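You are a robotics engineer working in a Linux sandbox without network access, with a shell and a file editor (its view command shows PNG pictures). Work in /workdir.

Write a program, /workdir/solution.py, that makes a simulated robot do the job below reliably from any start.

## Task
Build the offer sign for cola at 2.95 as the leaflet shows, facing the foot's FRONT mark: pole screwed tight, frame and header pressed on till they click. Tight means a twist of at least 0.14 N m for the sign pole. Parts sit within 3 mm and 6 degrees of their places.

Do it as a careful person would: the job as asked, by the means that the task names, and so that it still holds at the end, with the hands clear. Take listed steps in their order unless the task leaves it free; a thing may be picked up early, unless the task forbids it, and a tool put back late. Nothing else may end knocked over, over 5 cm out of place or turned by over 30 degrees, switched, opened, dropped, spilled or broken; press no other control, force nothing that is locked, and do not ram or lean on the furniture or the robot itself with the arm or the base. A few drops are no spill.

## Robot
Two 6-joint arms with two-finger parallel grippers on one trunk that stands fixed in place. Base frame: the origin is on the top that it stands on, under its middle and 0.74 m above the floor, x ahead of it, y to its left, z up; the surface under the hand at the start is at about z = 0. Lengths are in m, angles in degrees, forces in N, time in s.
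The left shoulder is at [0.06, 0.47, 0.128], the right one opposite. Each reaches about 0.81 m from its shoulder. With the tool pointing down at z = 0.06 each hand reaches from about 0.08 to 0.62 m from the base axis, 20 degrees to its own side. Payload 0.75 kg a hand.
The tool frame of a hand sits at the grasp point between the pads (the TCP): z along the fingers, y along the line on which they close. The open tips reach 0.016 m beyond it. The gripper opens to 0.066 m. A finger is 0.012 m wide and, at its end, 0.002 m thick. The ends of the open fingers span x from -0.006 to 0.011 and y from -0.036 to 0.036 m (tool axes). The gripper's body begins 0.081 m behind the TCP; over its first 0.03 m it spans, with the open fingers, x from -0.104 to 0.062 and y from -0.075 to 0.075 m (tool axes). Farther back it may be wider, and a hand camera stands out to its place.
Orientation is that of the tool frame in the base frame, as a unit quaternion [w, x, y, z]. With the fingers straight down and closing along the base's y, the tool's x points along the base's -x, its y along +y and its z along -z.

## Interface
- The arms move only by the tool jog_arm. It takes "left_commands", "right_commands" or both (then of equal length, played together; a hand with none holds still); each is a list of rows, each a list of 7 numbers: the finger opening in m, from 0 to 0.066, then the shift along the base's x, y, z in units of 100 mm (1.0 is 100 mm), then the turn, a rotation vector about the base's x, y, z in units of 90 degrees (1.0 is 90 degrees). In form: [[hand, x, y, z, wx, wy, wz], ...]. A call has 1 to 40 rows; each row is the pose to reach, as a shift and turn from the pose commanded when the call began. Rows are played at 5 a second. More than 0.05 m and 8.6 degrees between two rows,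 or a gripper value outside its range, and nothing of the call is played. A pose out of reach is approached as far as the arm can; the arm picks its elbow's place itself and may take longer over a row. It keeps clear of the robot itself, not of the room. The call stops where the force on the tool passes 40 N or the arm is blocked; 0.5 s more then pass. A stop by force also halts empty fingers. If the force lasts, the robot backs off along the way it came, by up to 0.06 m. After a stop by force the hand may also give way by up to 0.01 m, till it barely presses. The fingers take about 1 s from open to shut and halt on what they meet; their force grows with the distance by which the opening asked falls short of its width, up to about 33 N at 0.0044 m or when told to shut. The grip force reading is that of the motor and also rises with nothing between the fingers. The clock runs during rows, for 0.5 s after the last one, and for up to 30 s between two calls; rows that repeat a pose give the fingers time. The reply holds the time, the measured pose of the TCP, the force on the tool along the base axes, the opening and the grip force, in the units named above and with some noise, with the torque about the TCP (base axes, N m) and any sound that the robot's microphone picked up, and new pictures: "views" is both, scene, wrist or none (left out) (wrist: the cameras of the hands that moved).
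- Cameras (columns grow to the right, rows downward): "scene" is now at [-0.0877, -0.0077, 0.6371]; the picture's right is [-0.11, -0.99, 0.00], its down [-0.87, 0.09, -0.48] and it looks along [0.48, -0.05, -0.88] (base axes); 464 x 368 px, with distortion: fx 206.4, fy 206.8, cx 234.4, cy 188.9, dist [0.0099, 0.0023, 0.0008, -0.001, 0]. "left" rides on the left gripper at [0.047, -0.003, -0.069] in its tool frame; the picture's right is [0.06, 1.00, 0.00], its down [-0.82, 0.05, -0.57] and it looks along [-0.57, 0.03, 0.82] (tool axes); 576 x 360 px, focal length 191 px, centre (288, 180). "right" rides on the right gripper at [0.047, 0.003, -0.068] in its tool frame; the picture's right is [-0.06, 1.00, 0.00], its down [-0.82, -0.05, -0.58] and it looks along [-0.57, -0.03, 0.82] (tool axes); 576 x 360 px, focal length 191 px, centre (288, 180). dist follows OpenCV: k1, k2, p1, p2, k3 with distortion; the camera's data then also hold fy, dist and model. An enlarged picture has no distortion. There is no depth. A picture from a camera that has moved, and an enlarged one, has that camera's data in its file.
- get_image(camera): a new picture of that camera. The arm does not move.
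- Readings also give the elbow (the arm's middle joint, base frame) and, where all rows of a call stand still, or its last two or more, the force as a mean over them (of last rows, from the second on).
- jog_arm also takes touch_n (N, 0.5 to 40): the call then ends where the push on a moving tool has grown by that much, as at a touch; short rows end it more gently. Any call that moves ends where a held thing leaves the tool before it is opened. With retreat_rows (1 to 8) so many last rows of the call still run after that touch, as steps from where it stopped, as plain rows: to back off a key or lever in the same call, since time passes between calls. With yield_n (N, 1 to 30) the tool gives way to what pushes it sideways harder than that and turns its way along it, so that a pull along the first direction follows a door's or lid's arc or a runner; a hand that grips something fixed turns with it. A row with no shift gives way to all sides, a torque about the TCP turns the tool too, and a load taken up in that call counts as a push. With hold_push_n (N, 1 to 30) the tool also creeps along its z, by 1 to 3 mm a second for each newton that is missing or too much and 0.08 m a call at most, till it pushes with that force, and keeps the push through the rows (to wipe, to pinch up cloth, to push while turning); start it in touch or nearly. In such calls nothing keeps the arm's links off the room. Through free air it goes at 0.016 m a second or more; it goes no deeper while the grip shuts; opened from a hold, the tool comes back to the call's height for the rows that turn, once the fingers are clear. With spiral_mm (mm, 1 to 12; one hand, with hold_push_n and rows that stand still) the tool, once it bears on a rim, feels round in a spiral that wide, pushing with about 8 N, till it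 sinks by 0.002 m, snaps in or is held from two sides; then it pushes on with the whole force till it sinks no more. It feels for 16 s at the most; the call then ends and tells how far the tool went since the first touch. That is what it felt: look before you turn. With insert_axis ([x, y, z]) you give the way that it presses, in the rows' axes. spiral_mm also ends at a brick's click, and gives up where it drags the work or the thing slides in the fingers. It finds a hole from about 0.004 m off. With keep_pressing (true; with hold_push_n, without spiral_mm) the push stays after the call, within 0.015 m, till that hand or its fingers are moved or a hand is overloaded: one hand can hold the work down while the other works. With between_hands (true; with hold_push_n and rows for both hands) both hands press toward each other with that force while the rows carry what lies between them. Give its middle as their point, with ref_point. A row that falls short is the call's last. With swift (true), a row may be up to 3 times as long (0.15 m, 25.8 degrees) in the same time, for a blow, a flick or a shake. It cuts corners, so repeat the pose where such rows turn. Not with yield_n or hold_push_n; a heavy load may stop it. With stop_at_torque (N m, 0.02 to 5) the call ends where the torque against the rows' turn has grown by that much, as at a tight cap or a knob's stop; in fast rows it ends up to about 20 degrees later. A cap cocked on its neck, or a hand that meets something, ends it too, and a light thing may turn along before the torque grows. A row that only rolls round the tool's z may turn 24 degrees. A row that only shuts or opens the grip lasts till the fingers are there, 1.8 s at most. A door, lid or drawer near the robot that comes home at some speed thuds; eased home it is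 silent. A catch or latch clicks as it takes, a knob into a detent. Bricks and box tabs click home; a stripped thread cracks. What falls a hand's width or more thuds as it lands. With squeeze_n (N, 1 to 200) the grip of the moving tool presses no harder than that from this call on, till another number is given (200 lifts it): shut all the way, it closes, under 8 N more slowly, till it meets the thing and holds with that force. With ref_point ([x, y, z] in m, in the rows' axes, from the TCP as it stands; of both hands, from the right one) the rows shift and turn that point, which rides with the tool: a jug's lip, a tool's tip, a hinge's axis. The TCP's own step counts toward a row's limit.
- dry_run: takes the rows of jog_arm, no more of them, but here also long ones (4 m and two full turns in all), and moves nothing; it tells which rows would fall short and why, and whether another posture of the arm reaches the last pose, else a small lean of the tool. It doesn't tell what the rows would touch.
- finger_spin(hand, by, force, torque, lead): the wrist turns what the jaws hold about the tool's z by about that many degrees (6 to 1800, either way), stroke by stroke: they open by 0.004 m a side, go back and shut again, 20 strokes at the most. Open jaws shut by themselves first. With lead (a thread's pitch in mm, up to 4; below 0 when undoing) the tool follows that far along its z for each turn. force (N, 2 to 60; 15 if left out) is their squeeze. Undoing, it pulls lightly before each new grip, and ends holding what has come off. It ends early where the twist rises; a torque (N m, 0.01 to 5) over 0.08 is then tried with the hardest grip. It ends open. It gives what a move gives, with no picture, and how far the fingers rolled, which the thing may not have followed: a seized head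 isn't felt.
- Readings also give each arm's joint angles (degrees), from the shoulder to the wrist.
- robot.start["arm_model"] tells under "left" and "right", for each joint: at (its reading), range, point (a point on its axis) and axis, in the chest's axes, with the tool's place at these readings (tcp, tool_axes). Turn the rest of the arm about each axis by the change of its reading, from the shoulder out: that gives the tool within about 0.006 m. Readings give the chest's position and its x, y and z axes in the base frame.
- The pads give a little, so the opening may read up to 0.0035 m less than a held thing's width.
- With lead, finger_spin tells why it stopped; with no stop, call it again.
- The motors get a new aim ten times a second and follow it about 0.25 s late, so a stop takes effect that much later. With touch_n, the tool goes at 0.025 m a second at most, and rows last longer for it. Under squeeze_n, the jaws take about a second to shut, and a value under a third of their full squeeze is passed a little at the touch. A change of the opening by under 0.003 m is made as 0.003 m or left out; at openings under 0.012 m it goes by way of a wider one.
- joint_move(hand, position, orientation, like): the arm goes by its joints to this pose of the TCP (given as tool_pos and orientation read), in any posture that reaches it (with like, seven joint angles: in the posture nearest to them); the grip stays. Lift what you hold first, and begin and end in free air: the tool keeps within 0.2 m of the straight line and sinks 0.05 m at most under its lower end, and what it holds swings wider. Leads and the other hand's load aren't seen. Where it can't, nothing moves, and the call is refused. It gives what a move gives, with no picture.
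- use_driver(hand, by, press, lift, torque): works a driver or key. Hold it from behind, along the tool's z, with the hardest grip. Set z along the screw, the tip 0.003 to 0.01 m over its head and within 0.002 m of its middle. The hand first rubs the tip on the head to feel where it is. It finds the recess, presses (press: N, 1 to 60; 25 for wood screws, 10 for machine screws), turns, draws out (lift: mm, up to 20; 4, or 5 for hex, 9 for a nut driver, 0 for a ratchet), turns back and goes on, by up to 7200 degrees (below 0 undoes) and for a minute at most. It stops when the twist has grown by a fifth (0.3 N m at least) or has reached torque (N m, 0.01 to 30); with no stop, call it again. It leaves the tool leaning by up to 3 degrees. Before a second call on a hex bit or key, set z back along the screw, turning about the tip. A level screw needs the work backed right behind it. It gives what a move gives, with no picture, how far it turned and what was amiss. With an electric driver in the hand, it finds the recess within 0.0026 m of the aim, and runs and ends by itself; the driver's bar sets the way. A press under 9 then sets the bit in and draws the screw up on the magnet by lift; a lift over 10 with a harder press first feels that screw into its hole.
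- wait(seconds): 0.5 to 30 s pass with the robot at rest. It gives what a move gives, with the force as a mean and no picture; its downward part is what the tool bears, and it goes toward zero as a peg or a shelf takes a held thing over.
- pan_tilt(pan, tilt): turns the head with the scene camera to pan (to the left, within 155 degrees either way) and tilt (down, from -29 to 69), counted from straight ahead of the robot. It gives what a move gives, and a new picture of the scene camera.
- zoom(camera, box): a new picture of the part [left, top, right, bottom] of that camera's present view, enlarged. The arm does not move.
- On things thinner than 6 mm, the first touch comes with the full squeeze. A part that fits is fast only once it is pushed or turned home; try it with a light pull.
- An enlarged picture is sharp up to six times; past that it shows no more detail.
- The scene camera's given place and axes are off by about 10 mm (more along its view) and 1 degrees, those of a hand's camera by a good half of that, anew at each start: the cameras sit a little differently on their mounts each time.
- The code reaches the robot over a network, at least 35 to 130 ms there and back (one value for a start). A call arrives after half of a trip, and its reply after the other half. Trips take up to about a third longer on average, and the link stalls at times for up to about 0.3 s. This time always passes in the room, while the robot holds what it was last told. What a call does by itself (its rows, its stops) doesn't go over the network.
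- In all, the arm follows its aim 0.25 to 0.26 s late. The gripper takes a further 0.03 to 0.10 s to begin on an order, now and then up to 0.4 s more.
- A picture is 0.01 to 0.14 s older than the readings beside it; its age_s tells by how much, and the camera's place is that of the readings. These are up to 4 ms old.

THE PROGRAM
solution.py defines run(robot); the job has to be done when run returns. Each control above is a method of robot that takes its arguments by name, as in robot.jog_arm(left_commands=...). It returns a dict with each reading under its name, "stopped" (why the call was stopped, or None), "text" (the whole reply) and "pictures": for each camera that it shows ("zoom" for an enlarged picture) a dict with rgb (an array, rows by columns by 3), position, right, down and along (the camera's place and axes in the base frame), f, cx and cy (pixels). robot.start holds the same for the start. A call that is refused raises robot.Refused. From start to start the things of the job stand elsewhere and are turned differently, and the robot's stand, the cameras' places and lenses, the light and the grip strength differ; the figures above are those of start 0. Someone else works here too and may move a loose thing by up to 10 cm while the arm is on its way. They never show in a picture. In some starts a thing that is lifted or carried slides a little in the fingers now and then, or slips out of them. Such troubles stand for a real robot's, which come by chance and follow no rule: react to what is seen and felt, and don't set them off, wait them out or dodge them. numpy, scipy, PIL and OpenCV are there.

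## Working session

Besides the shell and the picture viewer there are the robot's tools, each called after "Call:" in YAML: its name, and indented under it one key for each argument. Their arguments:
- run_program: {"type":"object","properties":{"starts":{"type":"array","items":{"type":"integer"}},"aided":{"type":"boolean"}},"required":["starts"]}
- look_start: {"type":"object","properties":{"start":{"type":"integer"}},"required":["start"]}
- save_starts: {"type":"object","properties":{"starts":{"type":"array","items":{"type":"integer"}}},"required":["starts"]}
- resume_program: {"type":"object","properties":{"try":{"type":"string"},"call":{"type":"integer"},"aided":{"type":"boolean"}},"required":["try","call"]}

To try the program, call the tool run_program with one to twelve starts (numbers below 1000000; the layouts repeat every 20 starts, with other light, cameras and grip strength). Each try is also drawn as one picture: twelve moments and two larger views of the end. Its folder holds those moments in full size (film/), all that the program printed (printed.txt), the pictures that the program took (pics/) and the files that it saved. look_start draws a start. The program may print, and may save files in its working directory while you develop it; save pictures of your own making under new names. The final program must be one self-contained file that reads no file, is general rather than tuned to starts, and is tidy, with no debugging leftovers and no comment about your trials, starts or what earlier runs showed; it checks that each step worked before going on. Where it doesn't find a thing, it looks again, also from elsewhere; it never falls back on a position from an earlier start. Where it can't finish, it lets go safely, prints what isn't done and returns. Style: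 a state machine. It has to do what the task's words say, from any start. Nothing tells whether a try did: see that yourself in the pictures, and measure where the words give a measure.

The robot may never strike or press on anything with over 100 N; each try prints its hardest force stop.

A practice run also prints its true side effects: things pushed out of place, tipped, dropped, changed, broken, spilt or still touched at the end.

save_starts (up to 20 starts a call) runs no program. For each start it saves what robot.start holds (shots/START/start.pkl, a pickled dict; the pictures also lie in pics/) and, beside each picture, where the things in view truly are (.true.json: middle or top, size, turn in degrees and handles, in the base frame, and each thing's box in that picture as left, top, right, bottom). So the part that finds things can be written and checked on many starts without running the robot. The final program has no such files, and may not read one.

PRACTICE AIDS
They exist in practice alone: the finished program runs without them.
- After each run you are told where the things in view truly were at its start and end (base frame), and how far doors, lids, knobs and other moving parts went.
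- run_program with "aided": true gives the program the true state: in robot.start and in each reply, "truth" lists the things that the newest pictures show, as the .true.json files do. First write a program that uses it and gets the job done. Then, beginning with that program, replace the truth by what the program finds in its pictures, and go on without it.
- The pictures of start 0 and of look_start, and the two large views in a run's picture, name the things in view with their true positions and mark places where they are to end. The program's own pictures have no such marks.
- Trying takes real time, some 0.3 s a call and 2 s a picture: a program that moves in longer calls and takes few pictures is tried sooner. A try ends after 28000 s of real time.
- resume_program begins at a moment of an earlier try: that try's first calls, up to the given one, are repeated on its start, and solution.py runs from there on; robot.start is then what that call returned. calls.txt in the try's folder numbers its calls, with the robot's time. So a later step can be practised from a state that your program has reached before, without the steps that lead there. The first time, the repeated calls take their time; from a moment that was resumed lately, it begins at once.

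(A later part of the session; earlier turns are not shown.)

```bash
cd /workdir && cat src/k_job.py
```

```text
# ---------------------------------------------------------------- the job

SETBACKS, REPEATS, CHOICES = 12, 5, 40
SEARCH = ((0, 0), (0, 0), (0, 1), (0, -1), (1, 0), (-1, 0))
GRIP_SLACK = spread(2.5, 0.3, 3, 0.6, 3, 0.6)
SLIDE = spread(1, 0.05, 1, 0.15, 2, 0.15)
NUDGE = spread(1, 1, 0, 0, 0, 0.7)
ALIGNED = spread(0.6, 0.5, 3, 0.7, 0.7, 0.5)
SNUG, TIGHT = 0.14, 0.24  # N m
COLLAR = 0.024  # the least opening that the fingers show on the pole's collar


class Job:
    """The state machine: each state is a method that gives the name of the next one.

    calibrate -> survey -> choose, which plans the next step for the part in turn:
        pick, drag or hand_over till the part is held as it goes on, then mount -> press,
        screw for the pole, and check; finish when every part has passed its check.
    A setback in any state leads to recover, and too many of them to give_up.
    """

    def __init__(self, robot):
        self.cell = Cell(robot)
        self.world, self.finder = self.cell.world, Survey(self.cell)
        self.todo, self.unknown = list(SEATS), ["leaflet", "foot", "holder", "frame", "header", "tiles", "pole"]
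        self.step, self.watcher, self.setbacks, self.choices = None, "scene", [], 0
        self.uncalibrated = list(HANDS)
        self.amiss = False  # the part is on its seat, but perhaps not home
        self.unread = False  # it is not known which way round the tile is

    def run(self, state="calibrate"):
        while state != "done":
            try:
                state = getattr(self, state)()
            except Exception as trouble:
                print(f"Setback in {state}: {trouble}.")
                self.setbacks.append(trouble)
                if state in ("give_up", "finish"):
                    state = {"give_up": "finish", "finish": "done"}[state]
                else:
                    state = "recover" if len(self.setbacks) < SETBACKS and self.repeats < REPEATS else "give_up"
        print("Not done: " + ", ".join(self.todo) + "." if self.todo else "The sign is built.")

    @property
    def part(self):
        return self.todo[0]

    @property
    def seat(self):
        return SEATS[self.part]

    @property
    def repeats(self):
        """How often the last setback has come up with this part."""
        return [*map(str, self.setbacks)].count(str(self.setbacks[-1]))

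    # States

    def calibrate(self):
        """Has each hand's camera find its own fingertips, if need be at other openings."""
        for hand in list(self.uncalibrated):
            if not any(self.cell.find_fingers(hand, opening) for opening in (0.066, 0.05, 0.035)):
                raise Trouble(f"the {hand} camera does not show its fingers")
            self.uncalibrated.remove(hand)
        return "survey"

    def survey(self):
        while self.unknown:
            if not self.finder.find(self.unknown[0]) and self.unknown[0] not in self.world.things:
                raise Trouble(f"no camera shows the {self.unknown[0]}")
            self.unknown.pop(0)
        return "choose"

    def choose(self):
        if not self.todo:
            return "finish"
        self.choices += 1
        if self.choices > CHOICES:
            return "give_up"
        if self.is_on() and self.part == "pole":
            return "screw"
        if self.is_on() and not self.amiss:
            return "check"
        self.step = Planner(self.cell, self.part).next_step(self.unread)
        if self.step.state in ("pick", "drag"):
            self.finder.remember(self.part)
        if self.step.state != "hand_over":
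            self.cell.park(OTHER[self.step.hand])
        return self.step.state

    def pick(self):
        hand, stuck = self.step.hand, self.is_on() and self.seat.clicks
        if not self.reach_for_part():
            return "choose"
        self.take_hold(hand, self.step.grasp)
        if stuck:
            self.step = self.step._replace(T=self.seat.T)
            return "press"
        self.amiss = self.cell.clicked = False
        self.cell.line(hand, at(z=55) @ self.world.place(hand))
        self.in_hand(hand)
        return "choose"

    def drag(self):
        cell, (_, hand, grasp, shift) = self.cell, self.step
        if not self.reach_for_part():
            return "choose"
        T = self.world.place(self.part) @ grasp.T
        cell.grip(hand, 0)
        cell.arrive(hand, T @ at(z=-16), T @ at(z=-45), spread(2, 2, 2, 2, 2, 2))
        cell.line(hand, T, 0.005)
        for share in (0, 0.1, 0.4, 0.7, 1):
            cell.push(hand, pose(share * shift[:3, 3]) @ at(z=-3) @ T, -10 * Z)
        cell.line(hand, at(z=3) @ shift @ T, 0.005)
        cell.line(hand, shift @ T @ at(z=-45))
        self.world.put(self.part, SHAPES[self.part], None, shift @ self.world.place(self.part), FALLEN)
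        self.finder.fallen.pop(self.part, None)
        self.lose(self.part)
        return "survey"

    def hand_over(self):
        cell, world = self.cell, self.world
        _, taker, grasp, T = self.step
        giver = OTHER[taker]
        cell.park(taker)
        cell.travel(giver, T @ inv(world.relative(self.part)))
        self.in_hand(giver)
        if self.part in TILES:
            tile = world.place(self.part)
            camera = look_out(cell, taker, apply(tile, 33 * MM * Z), [-tile[:3, 1]] + [tile[:3, 1]] * (not self.unread))
            self.see(camera, self.part)
            if self.unread and not cell.reads(camera, self.part):
                raise Trouble(f"the print of the {self.part} does not show")
            self.unread = False
            if np.abs(offset(world.place(self.part), tile)[3:]).max() > 25 * DEG:
                return "choose"
        cell.grip(taker, grasp.opening)
        cell.travel(taker, world.place(self.part) @ grasp.T @ at(z=-90))
        self.see(taker, self.part)
        self.take_hold(taker, grasp)
        self.let_go(giver)
        self.in_hand(taker)
        return "choose"

    def mount(self):
        cell, world, name, seat, hand = self.cell, self.world, self.part, self.seat, self.step.hand
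        cell.travel(hand, self.over_seat(seat.entry + 45))
        self.post_watcher()
        world.doubt("foot", 5 * NUDGE)
        self.watch()
        self.come_over_seat(seat.entry + 32, (seat.berth, 0))
        for aside in SEARCH:
            self.line_up(aside)
            T, cell.clicked = self.over_seat(0, aside), False
            cell.push(hand, at(z=max(seat.entry - 11, 0)) @ T, -6 * seat.clicks * Z)
            self.touched()
            if cell.clicked or self.has_entered() or self.clicks_in_on_release():
                return "press"
            cell.line(hand, at(z=seat.entry + 15) @ T)
        raise Trouble(f"the {name} does not enter its place")

    def press(self):
        """Takes the part to the bottom of its seat, presses it home (anew if it is amiss), squares it and lets go."""
        cell, world, name, seat, hand = self.cell, self.world, self.part, self.seat, self.step.hand
        T, square = self.over_seat(0), self.home() @ inv(world.relative(name))
        earlier, cell.clicked = cell.clicked, cell.clicked and not self.amiss
        if not cell.clicked:
            cell.line(hand, T, 0.005)
        for force in range(12, 48, 5) if seat.clicks else [3]:
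            if not cell.clicked and cell.readings[hand + "_force"][2] < 35:
                cell.push(hand, T, -force * Z)
        cell.clicked |= earlier
        if seat.clicks and not cell.clicked:
            raise Trouble(f"the {name} does not click")
        world.put(name, SHAPES[name], seat.parent, self.step.T, spread(0.5, 0.5, 2, 0.5, 0.5, 1))
        self.touched(3 if self.amiss else 1)
        self.amiss = False
        cell.line(hand, square, 0.005)
        self.let_go(hand)
        return "choose"

    def screw(self):
        """Turns the pole by its collar, stroke by stroke, till it is snug, and then slowly till it is tight."""
        cell, world = self.cell, self.world
        hand, first, last = screwing(cell)
        self.step, self.watcher = self.step._replace(hand=hand, T=at(z=18)), "scene"
        cell.park(OTHER[hand])
        cell.grip(hand, 0.056)
        cell.travel(hand, round_collar(hand, world.place("foot"), first) @ at(z=-90))
        self.see(hand, "foot")
        cell.line(hand, round_collar(hand, world.place("foot"), first) @ at(z=-20))
        turned, snug = 0, False
        while turned < 6 * 360:
            self.see(hand, "foot")
            T = round_collar(hand, world.place("foot"), first)
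            cell.arrive(hand, T, T @ at(z=-20), spread(1, 1, 2, 1, 1, 10))
            if cell.grip(hand, 0, squeeze_n=200 if snug else 20) < COLLAR:
                raise Missing("pole")
            stroke, pace, torque = (45, 1.5, TIGHT) if snug else (last - first, 12, SNUG)
            stopped = cell.roll(hand, stroke, pace, stop_at_torque=torque)
            angle, slid_off = cell.posture(hand)[5] / DEG - first, cell.width(hand) < COLLAR
            cell.grip(hand, 0.056, squeeze_n=200)
            world.doubt("foot", (10 if slid_off else 2) * NUDGE)
            if slid_off:
                cell.line(hand, world.place(hand) @ at(z=-75))
                raise Trouble("the fingers have slid off the collar")
            if snug and stopped:
                world.put("pole", SHAPES["pole"], "foot", self.step.T, spread(0.1, 0.1, 2, 0.2, 0.2, 1))
                cell.line(hand, T @ at(z=-75))
                return "check"
            cell.roll(hand, -angle, 22)
            turned, snug = turned + max(angle, 45), stopped
        raise Trouble("the pole does not come tight")

    def check(self):
        self.post_watcher()
        self.watch()
        tolerance = spread(2.5, 2.5, 3 if self.cell.clicked else 2, 4, 4, 4)
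        self.amiss = (np.abs(self.misplacement(self.home())) > tolerance).any()
        if self.amiss:
            raise Trouble(f"the {self.part} does not sit in its place")
        self.todo.pop(0)
        self.watcher, self.setbacks, self.choices, self.cell.clicked = "scene", [], 0, False
        return "choose"

    def recover(self):
        """Backs off, and notes what has to be looked for again."""
        cell, world, trouble = self.cell, self.world, self.setbacks[-1]
        self.watcher = "scene"
        for hand in sorted(HANDS, key=lambda hand: len(world.carried(hand))):
            self.back_off(hand)
            if self.repeats > 1:
                world.distrust(hand)
                cell.command_anew(hand)
        if isinstance(trouble, Missing) and trouble.name in world.things:
            root = world.lineage(trouble.name)[-1]
            again = len(self.setbacks) > 1 and str(self.setbacks[-2]) == str(trouble)
            if root == "foot":
                self.touched(10)
            if root in HANDS:
                world.doubt(trouble.name, SLIP)
            elif trouble.name == self.part and (again or trouble.name in self.finder.fallen):
                self.lose(trouble.name)
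            else:
                self.unknown.append(root)
        unseen = isinstance(trouble, Missing) and trouble.name == self.part
        if any(map(world.carried, HANDS)) and self.repeats % (2 if unseen else 4) == 0:
            return "start_over"
        return "calibrate" if self.uncalibrated else "survey"

    def start_over(self):
        """Sets down a part that gives trouble in the hand, to find and take it anew."""
        self.set_down(self.world.things[self.part].parent)
        self.lose(self.part)
        return "survey"

    def give_up(self):
        for hand in HANDS:
            self.back_off(hand)
            if self.world.carried(hand):
                self.set_down(hand)
        return "finish"

    def finish(self):
        for hand in HANDS:
            self.cell.park(hand)
        return "done"

    # Taking and letting go

    def see(self, camera, *names):
        found = self.cell.sight(camera, names)
        for name in names:
            if name not in found:
                raise Missing(name)

    def reach_for_part(self):
        """Brings the hand over the part and looks at it closely. Tells whether it lies as was planned for."""
        cell, world, name = self.cell, self.world, self.part
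        _, hand, grasp, _ = self.step
        planned, root = world.place(name), world.lineage(name)[-1]
        cell.grip(hand, grasp.opening)
        cell.travel(hand, planned @ grasp.T @ at(z=-90))
        if root != name:
            world.doubt(root, 5 * NUDGE)
            self.see(hand, root, name)
        elif not self.finder.confirm(hand, name):
            raise Missing(name)
        self.unread = name in TILES and root == name and not cell.reads(hand, name)
        return (np.abs(offset(world.place(name), planned)) < spread(30, 30, 30, 15, 15, 15)).all()

    def lose(self, name):
        """Notes that a part may have fallen. Should it turn up in its seat, it has yet to be pressed home."""
        self.finder.lose(name)
        self.amiss = SEATS[name].clicks
        self.unknown.append(name)

    def feel(self, hand):
        """Checks that the part is still held; it may have slid in the fingers."""
        if not self.cell.holds(hand):
            raise Trouble(f"the {self.part} has left the hand")
        self.world.doubt(self.part, SLIDE)

    def in_hand(self, hand):
        self.feel(hand)
        self.cell.sight(hand, [self.part])

    def take_hold(self, hand, grasp):
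        """Brings the fingers round the part, looking at it on the way, and shuts them."""
        cell, world, name = self.cell, self.world, self.part
        tolerance = spread(1.5, 1, 2, 1, 1.5, 1.5)
        cell.line(hand, world.place(name) @ grasp.T @ at(z=-45))
        cell.correct(hand, world.place(name) @ grasp.T @ at(z=-45), 0.5)
        for _ in range(4):
            if not cell.sight(hand, [name]) and world.things[name].parent not in HANDS:
                raise Missing(name)
            T = world.place(name) @ grasp.T
            if cell.is_at(hand, T @ at(z=-16), 1.3 * tolerance):
                break
            cell.arrive(hand, T @ at(z=-16), T @ at(z=-45), tolerance)
        if grasp.opening > grasp.width:
            cell.line(hand, T, 0.005)
        else:
            self.straddle(hand, T)
        cell.grasp[hand] = grasp
        aside = offset(inv(world.place(hand)) @ T, np.eye(4)) * [1, 0, 1, 0, 1, 0]
        cell.grip(hand, 0)
        if not cell.holds(hand):
            raise Missing(name)
        world.put(name, SHAPES[name], hand, moved(np.eye(4), aside) @ inv(grasp.T), GRIP_SLACK)
        self.finder.fallen.pop(name, None)

    def straddle(self, hand, T):
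        """Gets the fingers round a lying tile as wide as they open: one pushes it, the other comes down past it."""
        down = self.world.place(self.part)[:3, 1] * np.sign(self.world.place(self.part)[:3, 1] @ T[:3, 2])
        tip = pose(apply(T, np.array([2, 33, 16]) * MM), np.c_[np.cross(T[:3, 1], down), T[:3, 1], down])
        for aside, depth, lean in ((5, -12, 8), (5, 0, 8), (-4, 0, 8), (-8, 1, -1)):
            self.cell.line(hand, tip @ at(0, aside, depth, rx(lean)) @ inv(tip) @ T, 0.002)

    def let_go(self, hand):
        """Opens the fingers and draws them back till they are clear."""
        cell = self.cell
        cell.grip(hand, cell.grasp[hand].width + 0.02)
        near, far = (self.world.place(hand) @ at(z=-back) for back in (45, 72))
        tight = cell.space(hand).clearance(joints_for(hand, near))[0] < 0.01
        cell.line(hand, far if tight and ease(joints_for(hand, far)) > 0 else near)

    def back_off(self, hand):
        """Parks a hand, with its load if that is still held and comes along freely."""
        cell, world = self.cell, self.world
        if world.carried(hand) and cell.holds(hand) and not cell.clicked:
            with contextlib.suppress(Stopped):
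                return cell.withdraw(hand)
            if cell.holds(hand):
                self.unknown.append("foot")
        for name in world.carried(hand):
            self.lose(name)
        if cell.opening[hand] == 0:
            cell.grip(hand, cell.width(hand) + 0.02, squeeze_n=200)
        cell.withdraw(hand)

    def set_down(self, hand):
        T = free_place(self.cell, hand)
        self.cell.travel(hand, at(z=60) @ T)
        self.cell.line(hand, T, 0.005)
        self.world.hand_to(self.part, None, GRIP_SLACK)
        self.let_go(hand)

    # Bringing a part to its seat

    def post_watcher(self):
        """Has the other hand look at the seat from the side."""
        if self.watcher == "scene":
            T, hand = self.world.place(self.seat.parent) @ self.step.T, self.step.hand
            across = self.world.place(hand)[:3, 1] if self.part == "pole" else T[:3, 1]
            self.watcher = look_out(self.cell, OTHER[hand], apply(T, self.seat.entry * MM * Z), [across, -across])

    def watch(self):
        """Looks at the part and at what it goes on, from the working hand and from the side."""
        world, seat, hand = self.world, self.seat, self.step.hand
        if world.carried(hand):
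            self.feel(hand)
        names = [*reversed(world.lineage(seat.parent)), self.part]
        box = (-seat.reach, seat.reach), (-10, 10), (seat.entry - 10, seat.entry + 20)
        zone = np.array(list(itertools.product(*box))) * MM
        missing = [seat.parent, self.part]
        for camera in dict.fromkeys((hand, self.watcher, "scene")):
            if missing or camera == self.watcher:
                found = self.cell.sight(camera, names, apply(world.place(seat.parent) @ self.step.T, zone))
                missing = [name for name in missing if name not in found or (name in TILES and camera == hand)]
        if missing:
            raise Missing(missing[0])

    def touched(self, hardness=1):
        """The foot may have shifted, and the frame turned on the pole."""
        self.world.doubt("foot", NUDGE)
        if "frame" in self.world.riders("foot"):
            self.world.doubt("frame", hardness * spread(0, 0, 0, 0, 0, 0.7))

    def is_on(self):
        return self.world.things[self.part].parent == self.seat.parent

    def home(self):
        """Where the part belongs. The header goes by the foot, so that it brings the frame square."""
        if self.part == "header":
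            return self.world.place("foot") @ SEATS["frame"].T @ self.step.T
        return self.world.place(self.seat.parent) @ self.step.T

    def misplacement(self, T):
        """How far the part is from a pose, in the axes of that pose."""
        return offset(inv(T) @ self.world.place(self.part), np.eye(4))

    def has_entered(self):
        self.watch()
        error = self.misplacement(self.world.place(self.seat.parent) @ self.step.T)
        return error[2] < (self.seat.entry - 5) * MM and np.abs(error[:2]).max() < 3 * MM

    def clicks_in_on_release(self):
        """Takes the push off a part that stands on the rim of its seat; that stir may still let it slip home."""
        self.cell.line(self.step.hand, self.world.place(self.step.hand), 0.005)
        self.amiss = self.cell.clicked
        return self.cell.clicked

    def over_seat(self, height, aside=(0, 0)):
        """The tool's pose at which the held part is so many millimetres over its place and aside."""
        world = self.world
        return world.place(self.seat.parent) @ at(*aside, height) @ self.step.T @ inv(world.relative(self.part))

    def come_over_seat(self, height, aside=(0, 0)):
        cell, hand = self.cell, self.step.hand
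        if rate(cell, hand, [self.over_seat(0)], cell.width(hand), cell.solids()) == np.inf:
            raise Trouble(f"the {self.part} cannot be put in as it is held")
        way = self.over_seat(min(height + 23, self.seat.entry + 45), (self.seat.berth, 0))
        cell.arrive(hand, self.over_seat(height, aside), way, ALIGNED, self.world.relative(self.part))

    def line_up(self, aside):
        """Brings the part just over its place, till the cameras agree that it is there."""
        height = self.seat.entry + 7
        self.come_over_seat(height, aside)
        for _ in range(4):
            self.watch()
            T = self.over_seat(height, aside)
            near = self.cell.is_at(self.step.hand, T, 3 * ALIGNED, self.world.relative(self.part))
            self.come_over_seat(height, aside)
            if near:
                break


def run(robot):
    Job(robot).run()
```

```bash
cd /workdir && cat src/j_plan.py && wc -l src/*.py solution.py
```

```text
# ---------------------------------------------------------------- grasps and plans

# In the leaflet's order: where each part goes on its parent, how far above that (mm) it begins to
# enter, how far to each side the fit reaches, how far along the parent it keeps aside on its way
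# down past posts and neighbours, and whether it has to be pressed till it clicks.
Seat = namedtuple("Seat", "parent T entry reach berth clicks")
SEATS = {
    "pole": Seat("foot", at(z=22), 9, 18, 0, False),
    "frame": Seat("foot", at(z=80), 12, 30, 0, True),
    "cola": Seat("frame", at(-60.3, 0, 18), 44, 42, 7, False),
    "two": Seat("frame", at(-5.1, 0, 18), 44, 26, 3, False),
    "nine": Seat("frame", at(39.1, 0, 18), 44, 26, 0, False),
    "five": Seat("frame", at(77.3, 0, 18), 44, 26, -3.5, False),
    "header": Seat("frame", at(z=77), 8, 106, 0, True),
}
TILTS = (0, -15, 15, -30, 30, -45, 45)
HAND_OVER = 5

# The tool's pose in the part's frame, the part's width there, the opening with which
# the fingers come round it, and whether it can be mounted so.
Grasp = namedtuple("Grasp", "T width opening cost mounts")
Step = namedtuple("Step", "state hand grasp T")


def pinches(points, closing, pointing, tilts, width, cost=0.0, mounts=False, spare=20):
    """Grasps with the pads' middle at these points (mm), each way round and tilted about the closing line."""
    return [Grasp(at(*point, np.c_[np.cross(side * closing, pointing), side * closing, pointing] @ ry(tilt)) @ inv(PAD),
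                  width * MM, (width + spare) * MM, cost + (tilt / 50) ** 2, mounts)
            for point in points for side in (1, -1) for tilt in tilts]


def tile_grasps(half):
    """By the faces from above, from the sides and from below; by the edges for a tile that lies."""
    edge = half - 7
    grasps = (pinches([(0, 0, 60)], Y, -Z, TILTS, 4, mounts=True)
              + pinches([(-edge, 0, 59), (edge, 0, 59)], Y, -Z, TILTS, 4, edge / 10, mounts=True)
              + pinches([(0, 0, 6)], Y, Z, (0, -30, 30), 4, 1.5))
    for side in (1, -1):
        for z, cost in ((14, 0.5), (33, 3.0), (52, 3.0)):
            grasps += pinches([(side * edge, 0, z)], Y, -side * X, (0, -30, 30), 4, cost)
        if half < 25:
            grasps += pinches([(0, side * 4.5, z) for z in (20, 33)], X, -side * Y, TILTS, 2 * half, 2.0)
            grasps += pinches([(0, side * 4.5, z) for z in (8, 33, 58)], X, -side * Y, TILTS, 2 * half, 5.0, spare=8)
        else:
            for closing in (X, Z):
                grasps += pinches([(0, side * 4.5, 33)], closing, -side * Y, TILTS[:5], 66, 30.0, spare=0)
    return grasps


def pole_grasps():
    tilts = (0, -30, 30, -45, 45, -60, 60, -75, 75, -90, 90)
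    grasps = []
    for roll in range(30, 180, 30):
        grasps += pinches([(0, 0, 44)], rz(roll) @ Y, -Z, tilts, 22, mounts=True)
    for spare, cost in ((20, 0), (4, 2)):
        grasps += pinches([(0, 0, 44)], Y, -Z, tilts, 22, cost, True, spare)
        for pointing in (X, -X):
            grasps += pinches([(0, 0, 9)], Y, pointing, TILTS[:3], 29, cost, False, spare)
    return grasps


GRASPS = {
    "pole": pole_grasps(),
    "frame": (pinches([(0, 0, 14)], Y, -Z, (0, -10, 10), 24, mounts=True)
              + pinches([(-80, 0, 14), (80, 0, 14)], Y, -Z, TILTS, 24, 0.5)
              + pinches([(58.2, 0.2, 52)], Y, -Z, TILTS, 11.6)
              + pinches([(x, 14.2, 9) for x in (-65, -40, 40, 65)], Z, -Y, TILTS[:3], 18, 1.0)
              + pinches([(x, -7, 9) for x in (-60, 39)], Z, Y, TILTS[:3], 18, 1.0)),
    "header": (pinches([(0, 0, 27)], Y, -Z, TILTS, 16, mounts=True)
               + pinches([(-60, 0, 27), (60, 0, 27)], Y, -Z, TILTS, 16)
               + pinches([(-60, 0, 11), (60, 0, 11)], Y, Z, TILTS, 16)
               + pinches([(x, 3.5, 19) for x in (-65, -45, 45, 65)], Z, -Y, TILTS[:5], 38, 0.5)
               + pinches([(x, -3.5, 19) for x in (-65, -45, 45, 65)], Z, Y, TILTS[:5], 38, 0.5)),
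    "cola": tile_grasps(33),
    **{name: tile_grasps(16) for name in ("two", "nine", "five")},
}


def rate(cell, hand, poses, opening, solids):
    """The cost of standing at these poses, which grows as the joints' range or the room runs out."""
    q = joints_for(hand, np.array(poses))
    easy = ease(q - cell.world.x[cell.world.zero[hand]]).min()
    if easy < 3:
        return np.inf
    fingertips = Space(hand, finger_points(opening), solids).clearance(q, -MM).min()
    palm = Space(hand, PALM_SKIN, solids).clearance(q).min()
    if fingertips < -4 * MM or palm < 4 * MM:
        return np.inf
    room = np.array([easy / 14, q[:, 2].min() / (90 * DEG), fingertips / 0.01, palm / 0.03])
    return 3 * (np.maximum(1 - room, 0) ** 2).sum() + 10 * (fingertips < 1.5 * MM) + 6 * (easy < 8)


class Planner:
    """Chooses the hands and grasps by which one part gets to its seat, handing it over where needed."""

    def __init__(self, cell, name):
        self.cell, self.world, self.name = cell, cell.world, name
        self.solids, self.hull = cell.solids(without=[name]), [(np.eye(4), SHAPES[name].hull)]
        self.grasps = [grasp for grasp in GRASPS[name] if gap(apply(grasp.T, PALM_SKIN), self.hull) > 0.003]
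        self.rates, self.meetings = {}, {}

    def rate(self, hand, poses, opening):
        key = (hand, opening, (np.round(poses, 4) + 0.0).tobytes())
        if key not in self.rates:
            self.rates[key] = rate(self.cell, hand, poses, opening, self.solids)
        return self.rates[key]

    def pick_cost(self, hand, grasp):
        T = self.world.place(self.name) @ grasp.T
        return self.rate(hand, [T, T @ at(z=-45), T @ at(z=-90), at(z=50) @ T], grasp.opening)

    def mounting(self, hand, grasp):
        """The cost of mounting with this grasp, and the best way round for the part on its parent."""
        seat, options = SEATS[self.name], [(np.inf, None)]
        for yaw in range(0, 360, 30) if self.name == "pole" else [0]:
            S = seat.T @ at(R=rz(yaw))
            T = self.world.place(seat.parent) @ S @ grasp.T
            if grasp.mounts and self.rate(hand, [T], grasp.width - MM) < np.inf:
                options.append((self.rate(hand, [T, T @ at(z=-45), at(z=seat.entry + 45) @ T], grasp.opening), S))
        return min(options, key=lambda option: option[0])

    def meeting(self, giver, first, second):
        """The part's pose at which it can pass from the first grasp to the other hand's second, or None."""
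        taker = OTHER[giver]
        tools = {giver: np.array([first.T @ at(z=-back) for back in (0, 25, 50)]),
                 taker: np.array([second.T @ at(z=-back) for back in (0, 45, 90)])}
        for hand, grasp, other in ((giver, first, second), (taker, second, first)):
            points = apply(tools[hand], hand_points(grasp.opening))
            if gap(points, [(other.T, hand_boxes(other.opening))]).min() < 0.012:
                return None
        wrists = {hand: apply(tools[hand][0], -HAND_LENGTH * Z) for hand in HANDS}
        middle, across = (first.T[:3, 3] + second.T[:3, 3]) / 2, unit(wrists["left"] - wrists["right"])
        ahead = unit(np.cross(across, wrists["left"] - middle + 1e-4))
        R = rot(RANDOM.uniform(-1, 1, (1500, 3)) * [0.5, 1.2, 0.6]) @ np.array([ahead, across, np.cross(ahead, across)])
        T = np.tile(np.eye(4), (len(R), 1, 1))
        T[:, :3, :3], T[:, :3, 3] = R, RANDOM.uniform((0.2, -0.12, 0.2), (0.42, 0.12, 0.34), (len(R), 3)) - R @ middle
        q = {hand: joints_for(hand, T[:, None] @ tools[hand]) for hand in HANDS}
        easy = np.minimum(*(ease(q[hand]).min(1) for hand in HANDS))

        def has_room(hand, i):
            other = arm_boxes(OTHER[hand], q[OTHER[hand]][i, 0], 0.04)[1:]
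            spaces = Space(hand, hand_points(0.04), self.solids), Space(hand, PALM_SKIN, other)
            return all(space.clearance(q[hand][i]).min() > 0.035 for space in spaces)

        for i in np.argsort(-easy)[:60]:
            load = apply(T[i], skin(SHAPES[self.name].hull, 0.02))
            if easy[i] > 10 and gap(load, self.solids) > 0.04 and all(has_room(hand, i) for hand in HANDS):
                return T[i]
        return None

    def can_meet(self, giver, i, j):
        if (giver, i, j) not in self.meetings:
            self.meetings[giver, i, j] = self.meeting(giver, self.grasps[i], self.grasps[j])
        return self.meetings[giver, i, j] is not None

    def cheapest(self, firsts, mounts, takes):
        """The cheapest chain of holds (hand, grasp number) from a first one to one that mounts, or None.

        The part passes from hold to hold by hand-overs, in which it is taken with the grasps of takes.
        """
        least = {hand: min(HAND_OVER + self.grasps[i].cost + mounts[hand, i] for i in takes) for hand in HANDS}
        queue, reached = [], set()

        def add(cost, chain):
            hand, i = chain[-1]
            cost += HAND_OVER + self.grasps[i].cost
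            heapq.heappush(queue, (cost + min(least[OTHER[hand]], HAND_OVER + least[hand]), cost, chain, False))
            heapq.heappush(queue, (cost + mounts[hand, i], cost, chain, True))

        for hold, cost in firsts.items():
            add(cost, [hold])
        while queue and queue[0][0] < np.inf:
            _, cost, chain, done = heapq.heappop(queue)
            if (done or chain[-1] not in reached) and (len(chain) == 1 or self.can_meet(*chain[-2], chain[-1][1])):
                if done:
                    return chain
                reached.add(chain[-1])
                for i in takes:
                    add(cost, chain + [(OTHER[chain[-1][0]], i)])
        return None

    def ways_out(self, points):
        """The level shifts that take a lying part to the most open places without rubbing, each with its cost."""
        shifts = turn(2, RANDOM.uniform(0, 2 * np.pi, 300))[..., 0] * RANDOM.uniform(0.03, 0.14, (300, 1))
        ends = points.mean(0) + shifts
        swept = points + shifts[:, None] * fractions(12)[:, None, None, None]
        free = gap(swept, self.solids, 0.01).min(0) > min(gap(points, self.solids), 0) - MM
        headroom = gap(ends[:, None] + np.outer((0.03, 0.08, 0.13), Z), self.solids, 0.1)
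        costs = 15 * np.linalg.norm(shifts, axis=1) - 60 * headroom
        usable = free & (np.abs(ends - AREA.mean(0))[:, :2] < (0.2, 0.35)).all(1)
        return [(shifts[i], costs[i]) for i in np.argsort(costs) if usable[i]][:40]

    def dragging(self):
        """The step in which shut fingertips, set on top of a lying part, draw it out into the open, or None."""
        T, shape, tips = self.world.place(self.name), SHAPES[self.name], finger_points(0)
        points, least, best = apply(T, skin(shape.hull, 0.008)), np.inf, None
        for shift, cost in self.ways_out(points) * 30:
            aside = 0.7 * (RANDOM.choice(points) - points.mean(0)) * [1, 1, 0]
            over = points.mean(0) + aside + Z
            spot = over - Z * min(shape.first_hit(apply(inv(T), over), apply(inv(T), [over - Z]))[0], 2)
            R = rz(RANDOM.uniform(0, 360)) @ ry(RANDOM.uniform(0, 65)) @ DOWN @ rz(RANDOM.uniform(0, 360))
            tool = pose(spot - R @ tips[(tips @ R[2]).argmin()], R)
            poses = [pose(share * shift) @ tool @ at(z=-back)
                     for share, back in ((0, 0), (0, 45), (0, 90), (0.5, 0), (1, 0), (1, 45))]
            for hand in HANDS:
                total = cost + 200 * aside @ aside / shape.size + rate(self.cell, hand, poses, 0, self.solids)
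                if total < least:
                    least, best = total, Step("drag", hand, Grasp(inv(T) @ tool, 0, 0.03, 0, False), pose(shift))
        return best

    def next_step(self, show=False):
        """The first step of the cheapest plan (show: of one in which the other hand gets to see the held part)."""
        holder, grasps = self.world.things[self.name].parent, self.grasps
        takes = [i for i, grasp in enumerate(grasps) if grasp.opening > grasp.width]
        if holder in HANDS:
            grasps.append(self.cell.grasp[holder]._replace(T=inv(self.world.relative(self.name))))
        holds, held = list(itertools.product(HANDS, range(len(grasps)))), (holder, len(grasps) - 1)
        mounts = {(hand, i): self.mounting(hand, grasps[i])[0] for hand, i in holds}
        if holder in HANDS:
            firsts, mounts[held] = {held: 0}, np.inf if show else mounts[held] / 2
        else:
            firsts = {(hand, i): self.pick_cost(hand, grasps[i]) for hand, i in holds}
        chain = self.cheapest(firsts, mounts, takes)
        if chain is None:
            step = self.dragging() if holder is None else None
            if step is None:
                raise Missing(self.name, "cannot be brought to its place from where it is")
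            return step
        (hand, i), *rest = chain
        if holder not in HANDS:
            return Step("pick", hand, grasps[i], None)
        if not rest:
            return Step("mount", hand, grasps[i], self.mounting(hand, grasps[i])[1])
        return Step("hand_over", OTHER[hand], grasps[rest[0][1]], self.meetings[hand, i, rest[0][1]])


def look_out(cell, hand, target, sides, distance=130):
    """Sets a hand where it sees a point as nearly as it can from one of these sides, and gives its camera.

    Where the hand has no such place, the scene camera stands in.
    """
    cell.grip(hand, 0.066)
    space = cell.space(hand)
    T = np.array([pose(target, rz(heading) @ ry(90 + dip) @ rz(roll)) @ at(z=-back)
                  for heading in range(0, 360, 10) for dip in (20, 35, 50)
                  for roll in (0, 180) for back in (distance, distance + 50)])
    q, sights = joints_for(hand, T), apply(T, [[0.047, 0, -0.069]]) - target
    order = np.argsort(np.maximum(30 - ease(q), 0) / 100 - (np.array(sides) @ unit(sights[:, 0]).T).max(0))
    clear = (i for i in order if ease(q[i]) > 12 and space.clearance(q[i])[0] > 0.045
             and gap(target + np.linspace(0.45, 1, 10)[:, None] * sights[i], space.solids) > 0.02)
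    for i in itertools.islice(clear, 0, 30, 5):
        if space.path(cell.posture(hand), q[i]) is not None:
            cell.travel(hand, T[i])
            return hand
    return "scene"


def round_collar(hand, foot, roll):
    """The upright tool pose with the pads round the pole's collar, at this angle of the last joint."""
    q = joints_for(hand, pose(apply(foot, 40 * MM * Z), DOWN))
    return tool_at(hand, np.r_[q[:5], roll * DEG]) @ at(x=-1)


def screwing(cell):
    """The hand that screws the pole best, and the angles of its last joint between which it turns freely."""
    solids, rolls, options = cell.solids(without=["pole"]), range(-150, 151, 30), []
    for hand in HANDS:
        poses = [round_collar(hand, cell.world.place("foot"), roll) for roll in rolls]
        costs = [rate(cell, hand, [T, T @ at(z=-90)], 0.056, solids) for T in poses]
        options += [(max(costs[i:j + 1]) - (j - i), hand, rolls[i], rolls[j])
                    for i in range(len(rolls)) for j in range(i + 2, len(rolls))]
    if min(options)[0] == np.inf:
        raise Trouble("no hand can turn the pole")
    return min(options)[1:]


def free_place(cell, hand):
    """A tool pose, leaning as now, at which the hand's load is down on the clearest part of the table."""
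    space, R = cell.space(hand), cell.world.place(hand)[:3, :3]
    height = 2 * MM - (space.points @ R.T)[:, 2].min()
    places = RANDOM.uniform((0.1, -0.45, -180), (0.45, 0.45, 180), (400, 3))
    T = np.array([pose((x, y, height), rz(yaw) @ R) for x, y, yaw in places])
    easy = np.minimum(ease(joints_for(hand, T)), ease(joints_for(hand, at(z=60) @ T))) > 15
    room = gap(apply(T, space.points[::4]), space.solids, 0.15) * easy
    if room.max() < 0.03:
        raise Trouble("there is no room to set the part down")
    return T[room.argmax()]
   102 src/a_geom.py
   229 src/b_shapes.py
   230 src/c_vision.py
    45 src/d_arm.py
   110 src/e_world.py
   120 src/f_space.py
   339 src/g_cell.py
   173 src/h_fallen.py
   294 src/i_survey.py
   289 src/j_plan.py
   452 src/k_job.py
  2383 solution.py
  4766 total
```

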